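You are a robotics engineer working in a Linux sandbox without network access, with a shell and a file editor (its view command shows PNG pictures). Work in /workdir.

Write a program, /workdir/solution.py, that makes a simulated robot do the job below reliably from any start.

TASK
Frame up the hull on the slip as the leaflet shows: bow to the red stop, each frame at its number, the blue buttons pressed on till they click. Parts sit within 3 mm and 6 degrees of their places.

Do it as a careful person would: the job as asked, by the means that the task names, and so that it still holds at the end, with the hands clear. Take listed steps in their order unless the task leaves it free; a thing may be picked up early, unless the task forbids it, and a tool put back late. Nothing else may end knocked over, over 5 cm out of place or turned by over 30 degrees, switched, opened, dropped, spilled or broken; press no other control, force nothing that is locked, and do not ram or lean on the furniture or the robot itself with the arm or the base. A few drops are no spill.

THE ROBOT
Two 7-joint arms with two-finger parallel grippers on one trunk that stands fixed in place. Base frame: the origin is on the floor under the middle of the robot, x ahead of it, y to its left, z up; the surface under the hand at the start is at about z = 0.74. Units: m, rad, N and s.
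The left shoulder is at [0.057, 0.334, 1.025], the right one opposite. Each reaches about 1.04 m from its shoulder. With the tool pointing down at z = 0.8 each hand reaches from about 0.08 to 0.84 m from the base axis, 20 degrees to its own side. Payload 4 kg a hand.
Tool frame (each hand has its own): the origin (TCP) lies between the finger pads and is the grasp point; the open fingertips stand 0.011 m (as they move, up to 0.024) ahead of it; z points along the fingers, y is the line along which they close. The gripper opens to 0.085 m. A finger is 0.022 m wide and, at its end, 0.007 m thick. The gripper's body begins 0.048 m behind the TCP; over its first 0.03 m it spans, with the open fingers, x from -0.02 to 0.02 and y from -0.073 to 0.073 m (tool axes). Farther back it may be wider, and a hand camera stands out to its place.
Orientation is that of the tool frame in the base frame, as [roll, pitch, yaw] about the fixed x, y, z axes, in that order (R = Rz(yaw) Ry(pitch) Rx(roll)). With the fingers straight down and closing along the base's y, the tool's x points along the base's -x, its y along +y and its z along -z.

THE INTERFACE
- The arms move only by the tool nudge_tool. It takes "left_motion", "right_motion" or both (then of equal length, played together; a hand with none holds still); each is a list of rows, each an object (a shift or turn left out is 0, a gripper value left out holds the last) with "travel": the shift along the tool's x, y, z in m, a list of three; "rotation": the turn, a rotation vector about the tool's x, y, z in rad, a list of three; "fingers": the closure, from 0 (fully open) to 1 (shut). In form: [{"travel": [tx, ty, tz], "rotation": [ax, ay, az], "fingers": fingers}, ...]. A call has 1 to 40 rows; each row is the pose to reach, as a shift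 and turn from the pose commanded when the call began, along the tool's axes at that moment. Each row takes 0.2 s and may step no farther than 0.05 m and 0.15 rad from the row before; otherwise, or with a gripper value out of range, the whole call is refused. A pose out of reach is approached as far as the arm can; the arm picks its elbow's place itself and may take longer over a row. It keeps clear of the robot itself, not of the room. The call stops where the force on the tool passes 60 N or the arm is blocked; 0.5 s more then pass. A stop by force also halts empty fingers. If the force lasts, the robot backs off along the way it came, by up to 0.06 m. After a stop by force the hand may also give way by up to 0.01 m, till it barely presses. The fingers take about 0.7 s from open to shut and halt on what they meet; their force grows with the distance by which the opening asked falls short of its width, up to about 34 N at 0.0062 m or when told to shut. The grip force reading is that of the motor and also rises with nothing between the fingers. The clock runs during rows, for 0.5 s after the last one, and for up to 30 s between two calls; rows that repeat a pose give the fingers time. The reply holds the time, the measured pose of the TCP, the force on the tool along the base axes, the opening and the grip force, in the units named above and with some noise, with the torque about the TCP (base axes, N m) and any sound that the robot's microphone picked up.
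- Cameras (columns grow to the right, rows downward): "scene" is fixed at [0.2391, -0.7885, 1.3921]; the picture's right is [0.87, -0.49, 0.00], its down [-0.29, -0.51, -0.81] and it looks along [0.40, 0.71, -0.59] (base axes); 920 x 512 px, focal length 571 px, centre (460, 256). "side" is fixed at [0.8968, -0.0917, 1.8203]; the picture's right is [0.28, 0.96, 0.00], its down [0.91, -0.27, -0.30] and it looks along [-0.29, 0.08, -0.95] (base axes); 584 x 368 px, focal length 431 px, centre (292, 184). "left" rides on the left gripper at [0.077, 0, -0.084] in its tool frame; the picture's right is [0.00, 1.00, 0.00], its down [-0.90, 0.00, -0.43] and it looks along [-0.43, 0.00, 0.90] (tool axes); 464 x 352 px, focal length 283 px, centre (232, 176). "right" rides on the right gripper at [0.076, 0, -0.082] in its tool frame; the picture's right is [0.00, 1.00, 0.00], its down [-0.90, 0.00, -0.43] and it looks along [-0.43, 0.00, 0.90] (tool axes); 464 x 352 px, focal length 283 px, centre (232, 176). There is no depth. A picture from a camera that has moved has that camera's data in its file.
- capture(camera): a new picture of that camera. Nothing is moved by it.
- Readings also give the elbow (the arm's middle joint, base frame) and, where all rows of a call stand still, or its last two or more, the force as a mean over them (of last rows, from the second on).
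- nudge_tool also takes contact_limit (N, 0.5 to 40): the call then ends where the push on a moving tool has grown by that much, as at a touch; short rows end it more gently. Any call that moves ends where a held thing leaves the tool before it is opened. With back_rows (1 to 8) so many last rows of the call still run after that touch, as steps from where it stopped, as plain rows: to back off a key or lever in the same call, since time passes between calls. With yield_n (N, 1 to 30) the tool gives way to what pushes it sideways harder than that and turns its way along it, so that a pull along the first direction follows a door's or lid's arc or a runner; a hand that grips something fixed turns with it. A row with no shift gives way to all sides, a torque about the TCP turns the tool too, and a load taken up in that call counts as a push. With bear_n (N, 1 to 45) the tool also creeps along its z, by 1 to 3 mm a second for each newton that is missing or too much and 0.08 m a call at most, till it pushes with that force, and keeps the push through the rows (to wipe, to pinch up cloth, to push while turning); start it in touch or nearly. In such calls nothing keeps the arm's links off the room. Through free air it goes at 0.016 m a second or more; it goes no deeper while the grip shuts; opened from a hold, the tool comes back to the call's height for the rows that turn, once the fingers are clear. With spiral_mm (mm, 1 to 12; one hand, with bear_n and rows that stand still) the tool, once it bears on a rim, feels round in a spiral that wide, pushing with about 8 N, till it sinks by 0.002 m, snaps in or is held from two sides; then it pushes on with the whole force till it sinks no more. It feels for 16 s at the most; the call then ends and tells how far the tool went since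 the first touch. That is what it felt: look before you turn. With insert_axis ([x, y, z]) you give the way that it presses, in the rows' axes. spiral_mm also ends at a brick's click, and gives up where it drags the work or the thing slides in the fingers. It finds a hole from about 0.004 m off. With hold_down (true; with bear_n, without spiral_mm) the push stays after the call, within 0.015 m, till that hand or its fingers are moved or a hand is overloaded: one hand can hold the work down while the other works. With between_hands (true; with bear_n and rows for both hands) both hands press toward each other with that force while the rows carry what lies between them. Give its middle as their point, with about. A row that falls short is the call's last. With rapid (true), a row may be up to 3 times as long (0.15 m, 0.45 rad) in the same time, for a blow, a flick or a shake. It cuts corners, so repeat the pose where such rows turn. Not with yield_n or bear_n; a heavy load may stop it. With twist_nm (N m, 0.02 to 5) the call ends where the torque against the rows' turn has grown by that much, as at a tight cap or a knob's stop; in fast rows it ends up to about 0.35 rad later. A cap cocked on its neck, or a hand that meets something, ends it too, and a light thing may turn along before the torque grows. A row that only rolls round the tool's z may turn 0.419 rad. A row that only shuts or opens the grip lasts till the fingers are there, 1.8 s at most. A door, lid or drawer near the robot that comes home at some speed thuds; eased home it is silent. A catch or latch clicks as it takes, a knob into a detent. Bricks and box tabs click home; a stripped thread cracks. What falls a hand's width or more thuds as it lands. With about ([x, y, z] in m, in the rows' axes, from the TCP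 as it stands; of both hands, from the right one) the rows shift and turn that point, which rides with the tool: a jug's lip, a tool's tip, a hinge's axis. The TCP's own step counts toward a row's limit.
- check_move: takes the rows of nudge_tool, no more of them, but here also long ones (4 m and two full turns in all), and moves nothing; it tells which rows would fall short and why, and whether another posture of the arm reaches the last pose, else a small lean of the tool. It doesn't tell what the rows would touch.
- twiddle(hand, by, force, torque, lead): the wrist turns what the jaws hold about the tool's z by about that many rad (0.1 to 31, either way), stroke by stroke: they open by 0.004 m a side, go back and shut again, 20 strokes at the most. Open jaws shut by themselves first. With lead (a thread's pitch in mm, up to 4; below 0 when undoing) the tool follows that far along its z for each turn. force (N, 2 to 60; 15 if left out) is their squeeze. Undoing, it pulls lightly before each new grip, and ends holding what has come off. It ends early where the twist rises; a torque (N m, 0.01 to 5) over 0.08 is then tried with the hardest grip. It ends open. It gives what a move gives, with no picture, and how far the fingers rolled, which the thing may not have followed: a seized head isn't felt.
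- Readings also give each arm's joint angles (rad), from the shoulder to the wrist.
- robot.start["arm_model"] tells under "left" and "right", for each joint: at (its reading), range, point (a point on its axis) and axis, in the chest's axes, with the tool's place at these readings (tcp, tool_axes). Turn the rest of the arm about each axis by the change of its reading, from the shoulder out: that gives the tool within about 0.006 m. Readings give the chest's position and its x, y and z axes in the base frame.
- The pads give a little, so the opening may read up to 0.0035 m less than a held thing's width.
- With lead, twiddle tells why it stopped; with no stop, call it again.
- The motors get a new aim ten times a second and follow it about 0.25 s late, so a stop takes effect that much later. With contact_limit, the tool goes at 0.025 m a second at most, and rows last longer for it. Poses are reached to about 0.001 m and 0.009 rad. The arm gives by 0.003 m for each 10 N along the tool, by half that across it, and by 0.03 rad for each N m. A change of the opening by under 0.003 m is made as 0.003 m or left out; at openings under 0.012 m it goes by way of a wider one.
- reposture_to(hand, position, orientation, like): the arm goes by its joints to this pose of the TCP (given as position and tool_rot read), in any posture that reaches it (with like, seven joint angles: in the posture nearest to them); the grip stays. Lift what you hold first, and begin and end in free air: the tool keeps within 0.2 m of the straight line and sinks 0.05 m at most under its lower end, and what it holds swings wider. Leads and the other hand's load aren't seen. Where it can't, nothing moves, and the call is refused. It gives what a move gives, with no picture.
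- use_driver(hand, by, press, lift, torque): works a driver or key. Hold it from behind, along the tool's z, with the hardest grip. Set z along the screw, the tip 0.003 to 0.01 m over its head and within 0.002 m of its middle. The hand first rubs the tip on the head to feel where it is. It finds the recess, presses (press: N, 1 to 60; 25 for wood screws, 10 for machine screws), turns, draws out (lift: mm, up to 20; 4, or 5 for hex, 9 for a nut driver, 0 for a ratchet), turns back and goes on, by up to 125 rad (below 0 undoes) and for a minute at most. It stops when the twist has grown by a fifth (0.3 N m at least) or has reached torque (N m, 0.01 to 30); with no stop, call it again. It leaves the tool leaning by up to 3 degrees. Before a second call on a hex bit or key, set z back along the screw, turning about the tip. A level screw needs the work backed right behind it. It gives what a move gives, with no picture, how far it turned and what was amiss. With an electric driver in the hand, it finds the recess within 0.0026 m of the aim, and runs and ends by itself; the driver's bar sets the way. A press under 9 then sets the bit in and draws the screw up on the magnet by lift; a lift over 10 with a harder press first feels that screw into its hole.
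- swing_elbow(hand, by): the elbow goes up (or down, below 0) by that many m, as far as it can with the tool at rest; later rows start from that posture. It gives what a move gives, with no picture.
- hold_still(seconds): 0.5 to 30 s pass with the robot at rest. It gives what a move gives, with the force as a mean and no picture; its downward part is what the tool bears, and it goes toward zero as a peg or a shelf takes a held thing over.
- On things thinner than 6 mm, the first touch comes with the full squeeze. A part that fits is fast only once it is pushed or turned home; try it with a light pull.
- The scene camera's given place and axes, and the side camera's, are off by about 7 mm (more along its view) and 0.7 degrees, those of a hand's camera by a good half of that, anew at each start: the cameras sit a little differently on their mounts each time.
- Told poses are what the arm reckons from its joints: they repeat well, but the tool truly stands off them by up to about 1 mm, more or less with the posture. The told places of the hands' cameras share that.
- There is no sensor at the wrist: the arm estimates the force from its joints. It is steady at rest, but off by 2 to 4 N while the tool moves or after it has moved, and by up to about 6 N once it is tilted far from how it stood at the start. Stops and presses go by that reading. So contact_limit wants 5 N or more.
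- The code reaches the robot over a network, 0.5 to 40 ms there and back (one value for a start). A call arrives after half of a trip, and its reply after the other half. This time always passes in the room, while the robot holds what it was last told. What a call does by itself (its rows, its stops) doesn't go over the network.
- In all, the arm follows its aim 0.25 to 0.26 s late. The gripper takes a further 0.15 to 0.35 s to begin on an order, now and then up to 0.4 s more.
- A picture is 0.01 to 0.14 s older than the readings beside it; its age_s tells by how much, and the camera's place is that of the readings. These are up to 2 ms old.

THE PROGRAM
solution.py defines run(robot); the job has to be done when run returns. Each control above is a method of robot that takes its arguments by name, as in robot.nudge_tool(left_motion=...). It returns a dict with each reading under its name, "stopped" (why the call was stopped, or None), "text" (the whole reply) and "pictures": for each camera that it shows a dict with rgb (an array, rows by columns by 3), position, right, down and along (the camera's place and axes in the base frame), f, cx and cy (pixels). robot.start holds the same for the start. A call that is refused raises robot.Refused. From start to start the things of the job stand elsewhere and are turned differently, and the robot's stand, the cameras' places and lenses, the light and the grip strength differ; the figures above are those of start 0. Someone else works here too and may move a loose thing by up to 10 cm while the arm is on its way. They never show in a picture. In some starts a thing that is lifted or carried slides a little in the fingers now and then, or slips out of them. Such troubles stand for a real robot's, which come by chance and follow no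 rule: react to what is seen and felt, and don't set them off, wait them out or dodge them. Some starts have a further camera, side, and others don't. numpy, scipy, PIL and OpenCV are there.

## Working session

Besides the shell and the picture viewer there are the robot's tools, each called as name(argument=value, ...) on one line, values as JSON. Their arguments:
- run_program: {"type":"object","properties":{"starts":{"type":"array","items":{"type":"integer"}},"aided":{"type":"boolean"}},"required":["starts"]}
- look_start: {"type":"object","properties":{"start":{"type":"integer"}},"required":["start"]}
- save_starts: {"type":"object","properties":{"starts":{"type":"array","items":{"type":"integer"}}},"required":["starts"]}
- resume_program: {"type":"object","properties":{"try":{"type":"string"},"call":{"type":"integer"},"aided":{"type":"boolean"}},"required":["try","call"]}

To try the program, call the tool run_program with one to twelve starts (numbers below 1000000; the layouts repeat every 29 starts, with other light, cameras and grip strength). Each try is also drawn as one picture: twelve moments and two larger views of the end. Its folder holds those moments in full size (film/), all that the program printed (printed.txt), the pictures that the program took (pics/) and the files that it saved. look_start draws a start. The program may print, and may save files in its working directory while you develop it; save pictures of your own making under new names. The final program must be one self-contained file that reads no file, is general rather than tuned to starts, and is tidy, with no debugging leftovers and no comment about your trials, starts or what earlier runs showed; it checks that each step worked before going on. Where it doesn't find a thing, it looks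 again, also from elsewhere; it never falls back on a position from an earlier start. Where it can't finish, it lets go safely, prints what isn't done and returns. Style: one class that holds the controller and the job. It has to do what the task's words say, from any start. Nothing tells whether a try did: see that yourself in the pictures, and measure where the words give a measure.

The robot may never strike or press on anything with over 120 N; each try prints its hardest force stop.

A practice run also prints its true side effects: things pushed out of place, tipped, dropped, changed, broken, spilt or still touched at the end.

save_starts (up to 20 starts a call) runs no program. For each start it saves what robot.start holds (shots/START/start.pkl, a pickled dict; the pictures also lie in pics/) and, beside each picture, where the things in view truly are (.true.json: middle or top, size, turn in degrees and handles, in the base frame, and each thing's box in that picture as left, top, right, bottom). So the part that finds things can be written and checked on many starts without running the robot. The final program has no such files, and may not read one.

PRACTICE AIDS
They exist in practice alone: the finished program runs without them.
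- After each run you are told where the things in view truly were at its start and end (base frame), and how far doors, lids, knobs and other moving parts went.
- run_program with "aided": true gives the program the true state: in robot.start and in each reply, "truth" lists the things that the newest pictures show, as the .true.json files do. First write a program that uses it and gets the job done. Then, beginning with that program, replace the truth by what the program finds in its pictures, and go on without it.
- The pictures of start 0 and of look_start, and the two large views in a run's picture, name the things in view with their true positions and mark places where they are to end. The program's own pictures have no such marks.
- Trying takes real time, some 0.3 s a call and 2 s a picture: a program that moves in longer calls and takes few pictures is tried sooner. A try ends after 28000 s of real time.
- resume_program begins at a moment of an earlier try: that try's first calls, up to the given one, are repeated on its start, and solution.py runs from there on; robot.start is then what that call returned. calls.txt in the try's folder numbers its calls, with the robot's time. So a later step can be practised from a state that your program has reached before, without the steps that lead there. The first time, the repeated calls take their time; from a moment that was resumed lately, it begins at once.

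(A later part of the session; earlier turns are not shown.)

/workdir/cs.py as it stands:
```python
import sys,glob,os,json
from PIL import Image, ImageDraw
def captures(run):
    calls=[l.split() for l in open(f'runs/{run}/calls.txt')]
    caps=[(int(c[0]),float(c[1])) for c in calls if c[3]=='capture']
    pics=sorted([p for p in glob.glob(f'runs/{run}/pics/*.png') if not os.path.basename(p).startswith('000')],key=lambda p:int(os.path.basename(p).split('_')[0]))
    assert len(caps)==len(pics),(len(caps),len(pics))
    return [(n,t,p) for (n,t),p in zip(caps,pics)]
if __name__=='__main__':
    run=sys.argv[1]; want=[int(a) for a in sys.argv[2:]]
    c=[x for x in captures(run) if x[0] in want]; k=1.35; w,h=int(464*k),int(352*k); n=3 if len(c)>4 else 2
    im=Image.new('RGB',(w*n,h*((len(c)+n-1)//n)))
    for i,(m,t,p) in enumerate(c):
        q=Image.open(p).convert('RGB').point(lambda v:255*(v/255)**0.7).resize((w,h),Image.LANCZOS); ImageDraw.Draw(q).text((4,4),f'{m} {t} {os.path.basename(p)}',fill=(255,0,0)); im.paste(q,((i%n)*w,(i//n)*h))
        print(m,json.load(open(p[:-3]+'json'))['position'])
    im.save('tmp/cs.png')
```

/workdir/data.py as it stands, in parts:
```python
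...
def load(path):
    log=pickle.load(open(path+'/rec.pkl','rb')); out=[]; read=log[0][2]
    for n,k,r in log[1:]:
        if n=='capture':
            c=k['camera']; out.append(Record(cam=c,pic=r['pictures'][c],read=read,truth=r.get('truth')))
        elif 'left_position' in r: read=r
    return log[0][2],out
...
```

View /workdir/runs/042_start1067/film.png

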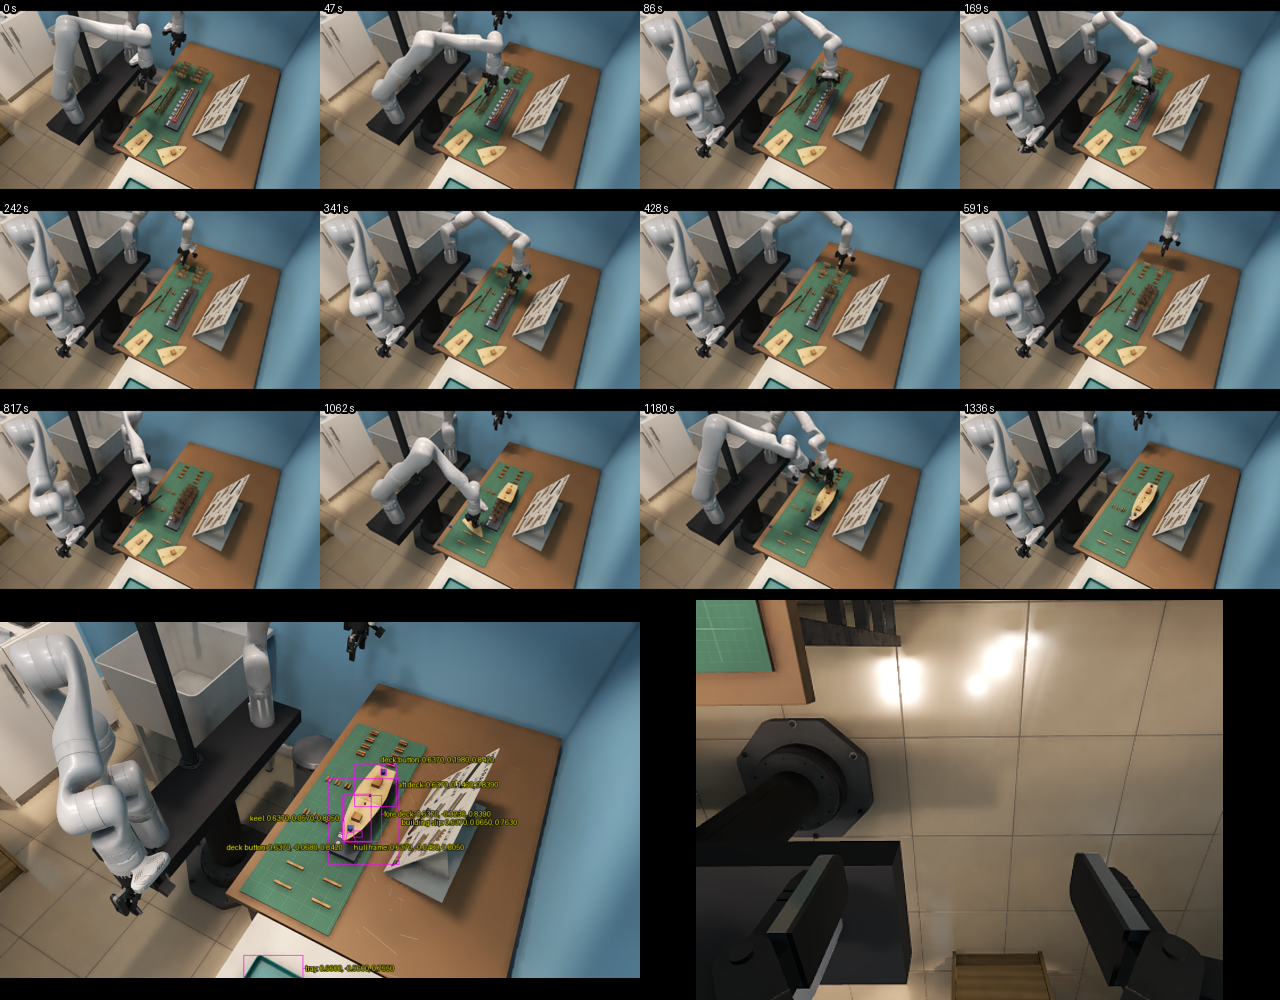

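```bash
cd /workdir && python - <<'E'
from cs import captures
import json,os
for s in (1065,1067):
    print(s)
    for n,t,p in captures(f'042_start{s}'):
        if 690<t<1060:
            j=json.load(open(p[:-3]+'json'))
            print(n,t,os.path.basename(p),[round(x,3) for x in j['position']])
E
```

```text
1065
354 692.6 394_left.png [0.675, -0.05, 1.004]
355 692.6 395_right.png [0.593, -0.273, 1.018]
365 709.2 406_left.png [0.674, -0.05, 0.991]
366 709.2 407_right.png [0.593, -0.273, 1.018]
372 753.9 414_left.png [0.525, 0.279, 0.987]
375 757.1 417_left.png [0.347, 0.297, 0.997]
378 759.5 420_left.png [0.435, 0.288, 0.992]
381 766.3 423_left.png [0.434, 0.289, 0.882]
392 787.6 435_left.png [0.662, 0.159, 0.964]
393 787.6 436_right.png [0.445, 0.007, 1.012]
404 803.1 447_left.png [0.664, 0.161, 0.987]
405 803.1 448_right.png [0.445, 0.007, 1.013]
410 816.9 453_left.png [0.58, 0.147, 0.992]
413 820.2 456_left.png [0.4, 0.147, 0.992]
416 822.6 459_left.png [0.49, 0.146, 0.992]
419 829.6 463_left.png [0.49, 0.148, 0.882]
430 848.8 474_left.png [0.617, 0.159, 0.965]
431 848.8 475_right.png [0.399, 0.007, 1.014]
440 861.9 484_left.png [0.615, 0.161, 0.987]
441 861.9 485_right.png [0.399, 0.007, 1.015]
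446 873.5 491_left.png [0.433, -0.142, 0.953]
449 876.1 494_left.png [0.524, -0.142, 0.953]
452 882.5 497_left.png [0.524, -0.142, 0.852]
460 902.0 505_left.png [0.638, 0.255, 0.94]
461 902.0 506_right.png [0.594, -0.08, 1.028]
471 915.1 516_left.png [0.64, 0.256, 0.967]
472 915.1 517_right.png [0.595, -0.08, 1.028]
477 940.0 523_right.png [0.563, -0.388, 0.989]
480 942.8 526_right.png [0.648, -0.415, 0.984]
483 949.3 529_right.png [0.649, -0.415, 0.881]
492 969.0 538_right.png [0.635, -0.098, 0.979]
493 969.0 539_left.png [0.597, 0.198, 1.028]
504 982.6 551_right.png [0.636, -0.098, 1.004]
505 982.6 552_left.png [0.597, 0.198, 1.028]
510 1002.8 557_right.png [0.563, -0.258, 0.913]
514 1007.6 561_right.png [0.46, -0.106, 0.913]
518 1014.3 565_right.png [0.455, -0.408, 0.913]
522 1023.0 569_right.png [0.387, -0.374, 0.992]
525 1025.9 573_right.png [0.52, -0.252, 0.992]
528 1028.3 576_right.png [0.454, -0.313, 0.992]
531 1035.6 579_right.png [0.454, -0.312, 0.874]
1067
351 696.6 392_left.png [0.674, -0.049, 0.992]
352 696.6 393_right.png [0.589, -0.32, 1.053]
358 743.2 400_left.png [0.401, -0.007, 0.994]
361 746.5 403_left.png [0.58, -0.007, 0.991]
364 749.1 406_left.png [0.49, -0.008, 0.992]
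367 756.3 409_left.png [0.489, -0.007, 0.88]
378 776.5 421_left.png [0.661, 0.006, 0.963]
379 776.5 422_right.png [0.401, -0.01, 1.048]
387 788.8 430_left.png [0.662, 0.007, 0.986]
388 788.8 431_right.png [0.401, -0.01, 1.048]
393 804.4 436_left.png [0.308, -0.114, 0.996]
396 807.8 439_left.png [0.48, -0.167, 0.988]
399 810.5 442_left.png [0.394, -0.14, 0.992]
402 817.5 446_left.png [0.391, -0.138, 0.882]
411 835.2 455_left.png [0.624, -0.031, 0.965]
412 835.2 456_right.png [0.355, -0.01, 1.049]
422 850.4 466_left.png [0.613, -0.031, 0.985]
423 850.4 467_right.png [0.355, -0.01, 1.049]
428 867.7 473_right.png [0.397, -0.384, 0.945]
431 871.0 476_right.png [0.57, -0.433, 0.94]
434 873.6 479_right.png [0.483, -0.408, 0.942]
437 880.1 482_right.png [0.483, -0.409, 0.844]
447 901.3 492_right.png [0.637, 0.036, 0.942]
448 901.4 493_left.png [0.597, 0.363, 1.024]
456 911.9 502_right.png [0.639, 0.034, 0.965]
457 911.9 503_left.png [0.597, 0.363, 1.024]
462 926.5 508_right.png [0.716, -0.353, 1.018]
465 929.1 511_right.png [0.769, -0.281, 1.008]
468 935.5 514_right.png [0.772, -0.28, 0.907]
484 979.5 531_right.png [0.371, -0.159, 1.038]
487 995.2 534_right.png [0.457, -0.306, 1.038]
490 1000.0 537_right.png [0.626, -0.304, 1.038]
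493 1004.3 540_right.png [0.71, -0.157, 1.038]
496 1008.5 544_right.png [0.624, -0.011, 1.038]
499 1012.8 547_right.png [0.455, -0.012, 1.038]
502 1046.5 550_right.png [0.656, -0.133, 0.993]
505 1049.3 553_right.png [0.502, -0.04, 0.992]
508 1051.6 556_right.png [0.579, -0.086, 0.992]
511 1058.3 559_right.png [0.579, -0.086, 0.883]
```

```bash
cd /workdir && python cs.py 042_start1065 365 441 472 483 492 493 && cp tmp/cs.png tmp/cs_1065.png && python cs.py 042_start1067 351 387 422 423 456 457 && cp tmp/cs.png tmp/cs_1067.png
```

```text
365 [0.6744, -0.0498, 0.9914]
441 [0.3986, 0.0066, 1.0146]
472 [0.5945, -0.08, 1.0283]
483 [0.6495, -0.4148, 0.8812]
492 [0.6351, -0.0984, 0.9791]
493 [0.597, 0.1976, 1.0278]
351 [0.6742, -0.0492, 0.9917]
387 [0.6618, 0.0074, 0.9855]
422 [0.6126, -0.0314, 0.9847]
423 [0.3554, -0.0103, 1.0487]
456 [0.6386, 0.0344, 0.9652]
457 [0.5974, 0.363, 1.0235]
```

View /workdir/tmp/cs_1065.png

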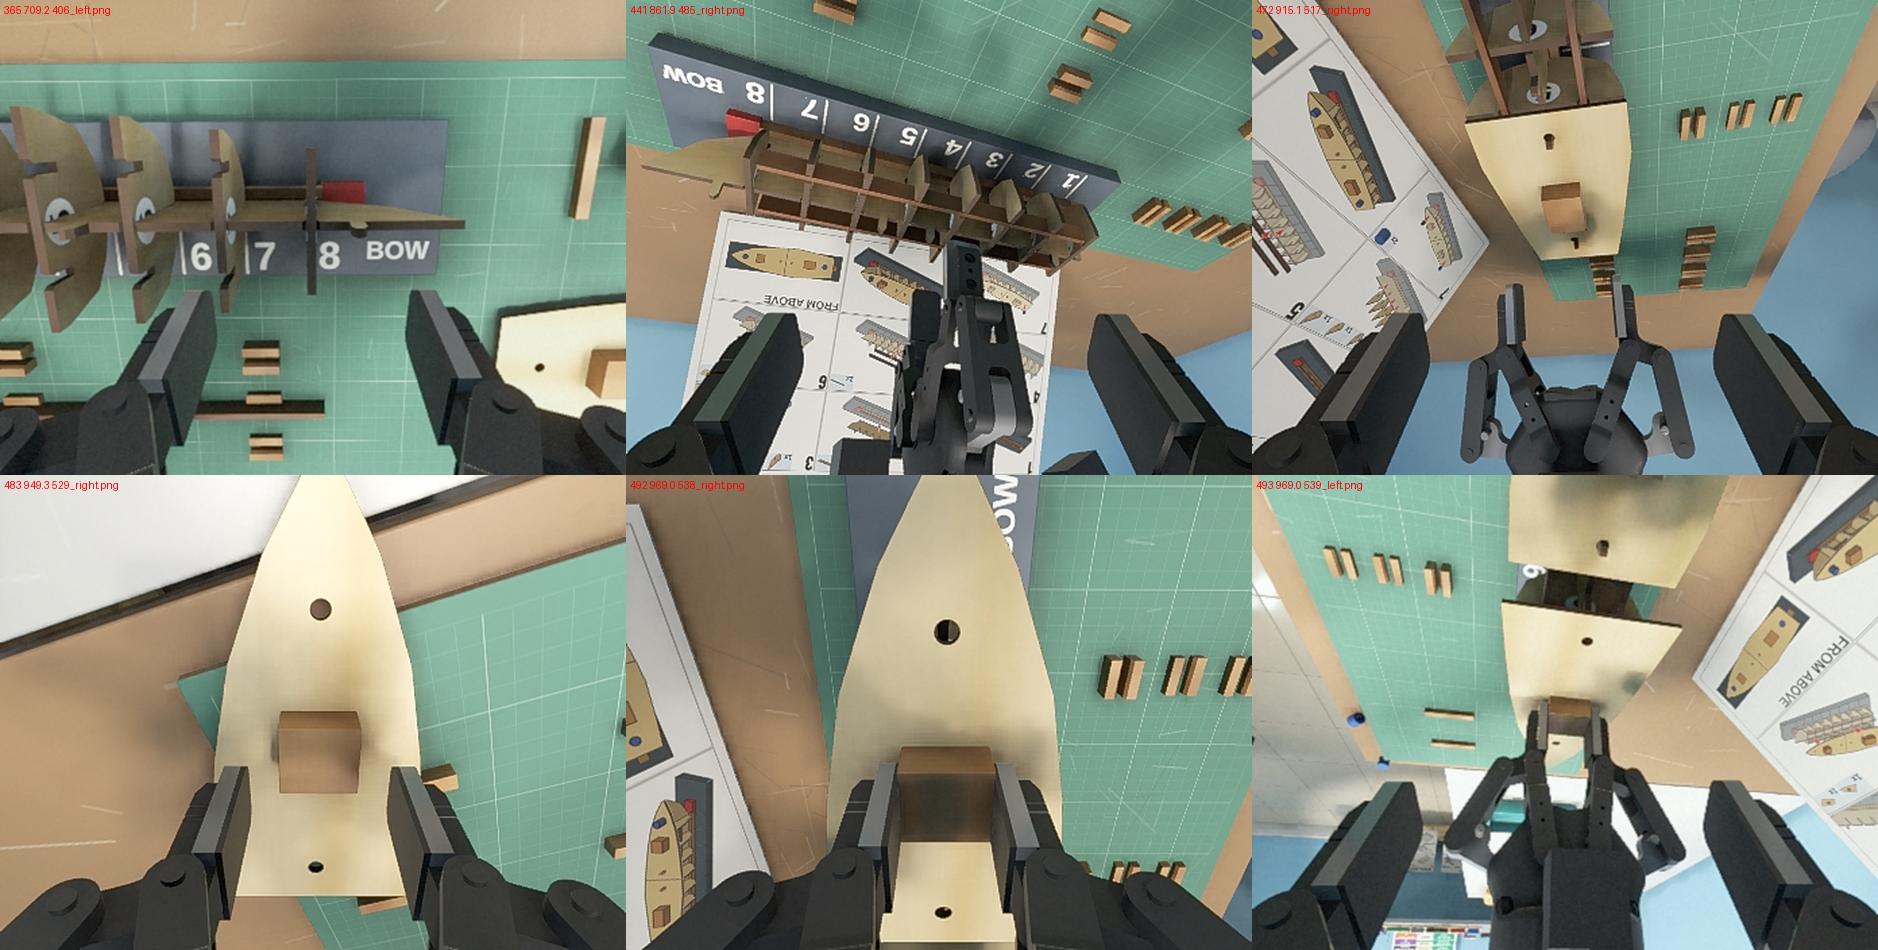

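View /workdir/tmp/cs_1067.png

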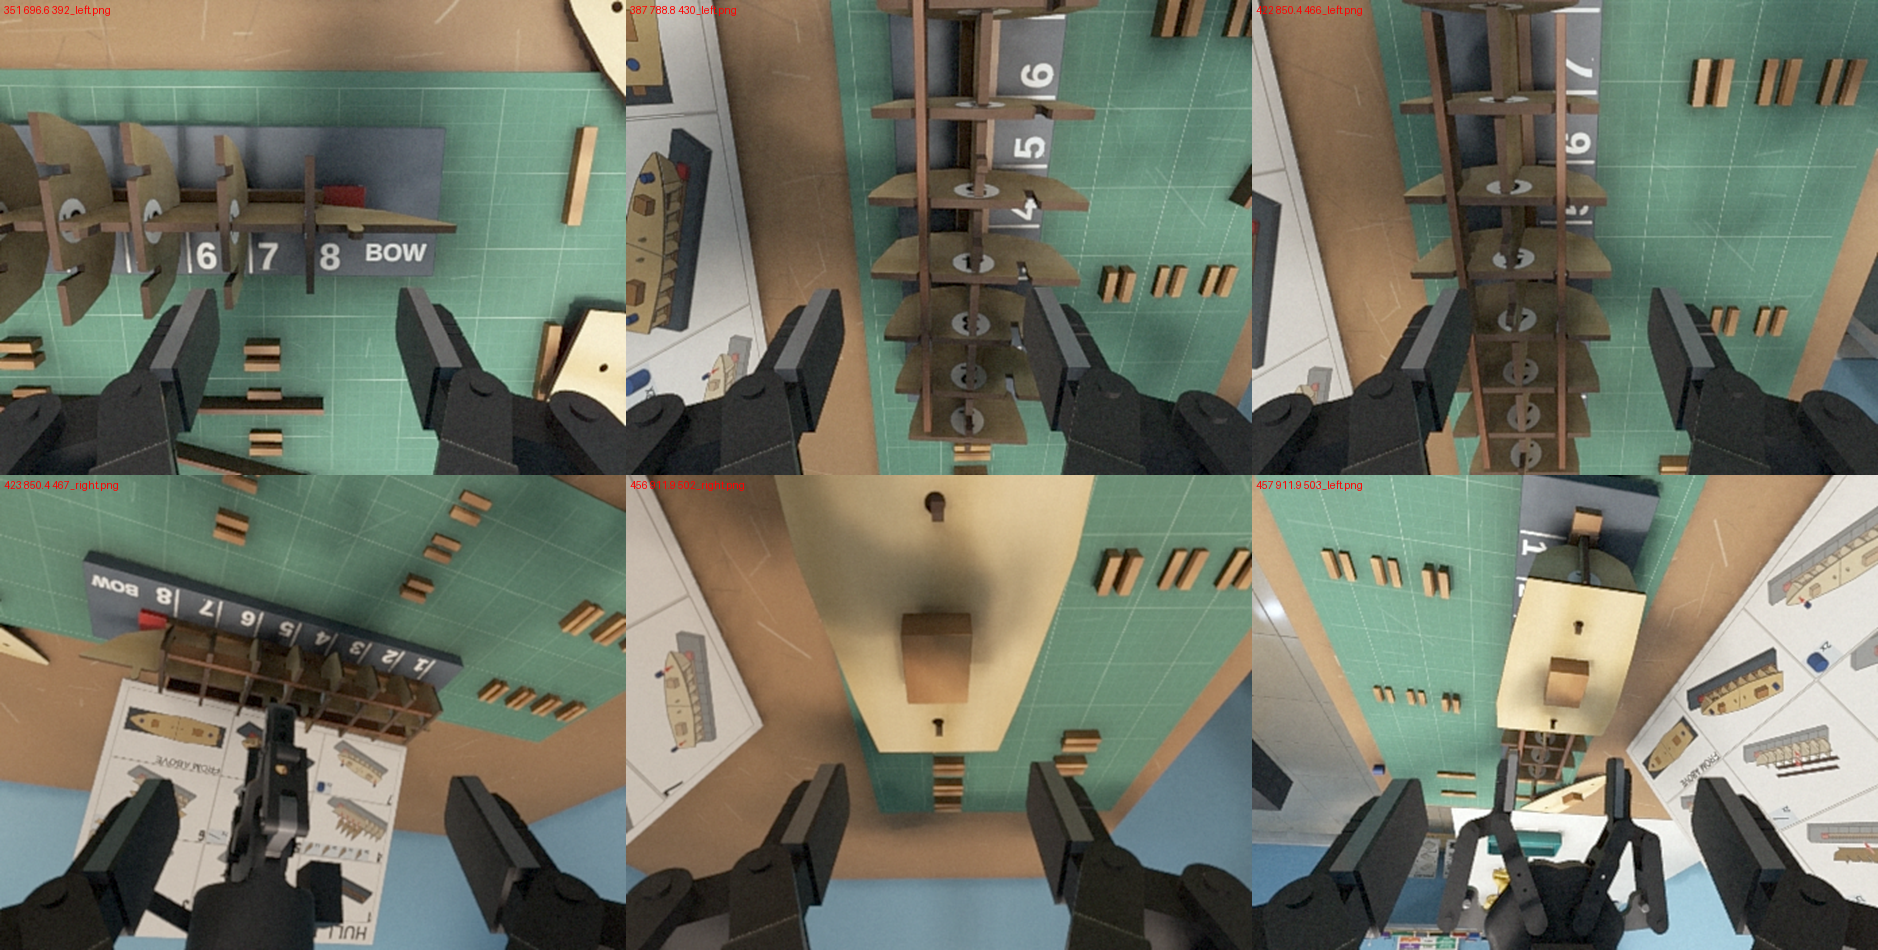

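```bash
cd /workdir && cmp solution.py tmp/final_d.py && echo same; grep -nE "^import|^from|^class|^def run" solution.py; echo; grep -niE "open\(|pickle|\.save|imwrite|truth|aided|debug|TODO|trial|earlier run|start [0-9]|\.npy|json" solution.py; echo; grep -n "print(" solution.py; echo; sed -n 1,40p solution.py; tail -n 60 solution.py; for s in $(seq 1061 1070); do echo "$s: $(tr '\n' '|' < runs/042_start$s/printed.txt)"; done
```

```text
same
9:import itertools
10:from functools import lru_cache
11:from types import SimpleNamespace as Record
13:import cv2
14:import numpy as np
15:from scipy.ndimage import gaussian_filter1d, maximum_filter
16:from scipy.spatial.transform import Rotation
1084:class Shipwright:
2305:def run(robot):

1447:                    trial = supposed(part.shape, T)
1448:                    share = self.fit(views, trial, 4, 2.5, 10, lift, tilt)
1450:                        share = self.fit(views, trial, (10, 2, 2), 1, 20, lift / 2, tilt / 2, ends=0.4)
1451:                    found.append((share - self.doubt(trial), trial))
1452:        for share, trial in sorted(found, key=lambda one: -one[0]):
1453:            waiting = [part for part in group if part.T is None and part.shape is trial.shape]
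1454:            sure = share > bar if stray else share > SURE and not self.doubt(trial)
1455:            if sure and waiting and not self.is_taken(trial):
1456:                waiting[0].T = trial.T
1476:        for votes, trial in sorted(found, key=lambda one: -one[0]):
1478:            if waiting and not self.is_taken(trial) and (votes > 1.3 or len(heights) == 1):
1479:                waiting[0].T = trial.T
1488:            trial = supposed(shape, T)
1489:            self.fit(views, trial, 3, slack, 12, 3, 5)
1490:            found.append((self.fit(views, trial, 1, 1, 5, 1, 2, ends=0.3) - self.doubt(trial), trial))
1492:                square = supposed(shape, resting(shape, levelled(trial.T), level, self.middle(trial)))
1493:                if np.abs(apply(square.T, shape.corners) - apply(trial.T, shape.corners))[:, 2].max() < 5 * MM:
1497:        return [(share + hatch * (trial.T[2, 2] > 0), trial) for share, trial in found if not self.is_taken(trial)]
1511:    def is_taken(self, trial):
1515:                shared = within(part.shape, apply(inverse(self.where(part)) @ trial.T, trial.shape.wire), MM).mean()
1516:                alike = 0.5 < part.shape.radius / trial.shape.radius < 2 and part is not self.keel
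1517:                if shared > 0.35 or alike and np.linalg.norm(self.middle(part) - self.middle(trial)) < 0.008:

805:def footprint(clouds):
1677:        return self.bare | footprint([wire[wire[:, 2] < self.level + 0.007]])
1740:        taken = footprint([wire_of([body]) for body in self.obstacles(part)])
2215:            print(" ".join([step.__name__, *(getattr(one, "name", one) for one in arguments)]) + f": {trouble}")
2302:        print("The hull is framed up." if done else "Not done: " + ", ".join(missing))

"""Frames up a model hull on its slip: keel, eight frames, two stringers, two decks, two buttons.

Every part is known by its shape. The shapes are fitted to the edges in the hand cameras'
pictures before a part is taken, while it is held and after it is let go.

Lengths are in metres, but outlines are written in millimetres. A pose is a 4 x 4 matrix.
The hull's axes: x to the bow, z up, the origin on the slip's board at station 5.
"""
import itertools
from functools import lru_cache
from types import SimpleNamespace as Record

import cv2
import numpy as np
from scipy.ndimage import gaussian_filter1d, maximum_filter
from scipy.spatial.transform import Rotation

MM = 0.001
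DEG = np.pi / 180
X, Y, Z = np.eye(3)
HANDS = ("left", "right")
OPEN = 0.085


# ---------------------------------------------------------------- poses

def pose(at=(0, 0, 0), turn=(0, 0, 0)):
    """The pose with this origin and this rotation vector."""
    result = np.eye(4)
    result[:3, :3] = cv2.Rodrigues(np.array(turn, float))[0]
    result[:3, 3] = at
    return result


def pose_from_axes(at, x, y, z):
    left, _, right = np.linalg.svd(np.column_stack([x, y, z]))
    result = pose(at)
    result[:3, :3] = left @ right
    return result

        for hand in HANDS:
            spot = apply(self.slip.T, KEEL.middle) + 0.05 * side_of(hand) * Y
            azimuths = side_of(hand) * np.array([60, 0, 120, 90, 30])
            tools = [self.viewpoint(hand, spot, azimuth, 52, 0.3) for azimuth in azimuths]
            views += itertools.islice(self.look_from(hand, tools), 2)
        seen = self.sightings(views, self.hull())
        self.measure_hull(views, seen)
        return views

    def check_seats(self):
        """Makes sure that the seated parts which nothing holds down are still in their seats."""
        seated = [part for part in self.parts if part.seated]
        views = self.view_hull() if seated else []
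        for k, part in enumerate(seated):
            later = [(one.shape, self.where(one)) for one in seated[k + 1:]]
            if part.kind != "button" and not clash([(part.shape, raised(self.where(part), 8 * MM))], later, 0):
                seat, share = part.T, self.fit(views, part, 1, 1.5, 5)
                part.T, part.seated = seat, share > 0.6 * SEEN or len(views) < 3
                if not part.seated:
                    self.lose(part, f"{part.name} has come out of its seat")

    def inspect(self):
        """Looks the finished hull over and rights it if it leans."""
        for _ in range(3):
            self.view_hull()
            if self.lean() < 1.2 * DEG:
                return
            self.straighten(next(part for part in self.parts if part.kind == "aft deck"))
        raise RuntimeError("the hull still leans")

    def work(self, step, *arguments):
        """Runs a step and tells whether it worked; after a trouble the hands are cleared."""
        worked = self.attempt(step, *arguments)
        if not worked:
            self.clear_hands()
        return worked

    def unseated(self):
        return [part for part in self.parts if not part.seated]

    def assemble(self):
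        """Works on the first part that is not seated, till all are seated or one has had all its tries."""
        while self.unseated() and self.unseated()[0].tries < TRIES:
            part = self.unseated()[0]
            part.tries += 1
            self.work(self.fit_in, part)
        return not self.unseated()

    def build(self):
        surveyed = any(self.work(self.first_survey) for _ in range(TRIES))
        done = surveyed and self.assemble() and self.attempt(self.inspect)
        for part in self.held("left") + self.held("right"):
            self.attempt(self.put_away, part)
        self.clear_hands()
        missing = [part.name for part in self.unseated()] or ["the last check"]
        print("The hull is framed up." if done else "Not done: " + ", ".join(missing))


def run(robot):
    Shipwright(robot).build()
1061: fit_in keel: it slipped out of the fingers|fit_in fore deck: it slipped out of the fingers|The hull is framed up.|
1062: fit_in aft button: it slipped out of the fingers|The hull is framed up.|
1063: fit_in frame 2: it slipped out of the fingers|The hull is framed up.|
1064: The hull is framed up.|
1065: The hull is framed up.|
1066: The hull is framed up.|
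1067: The hull is framed up.|
1068: fit_in port stringer: the fingers met something beside it|The hull is framed up.|
1069: The hull is framed up.|
1070: The hull is framed up.|
```

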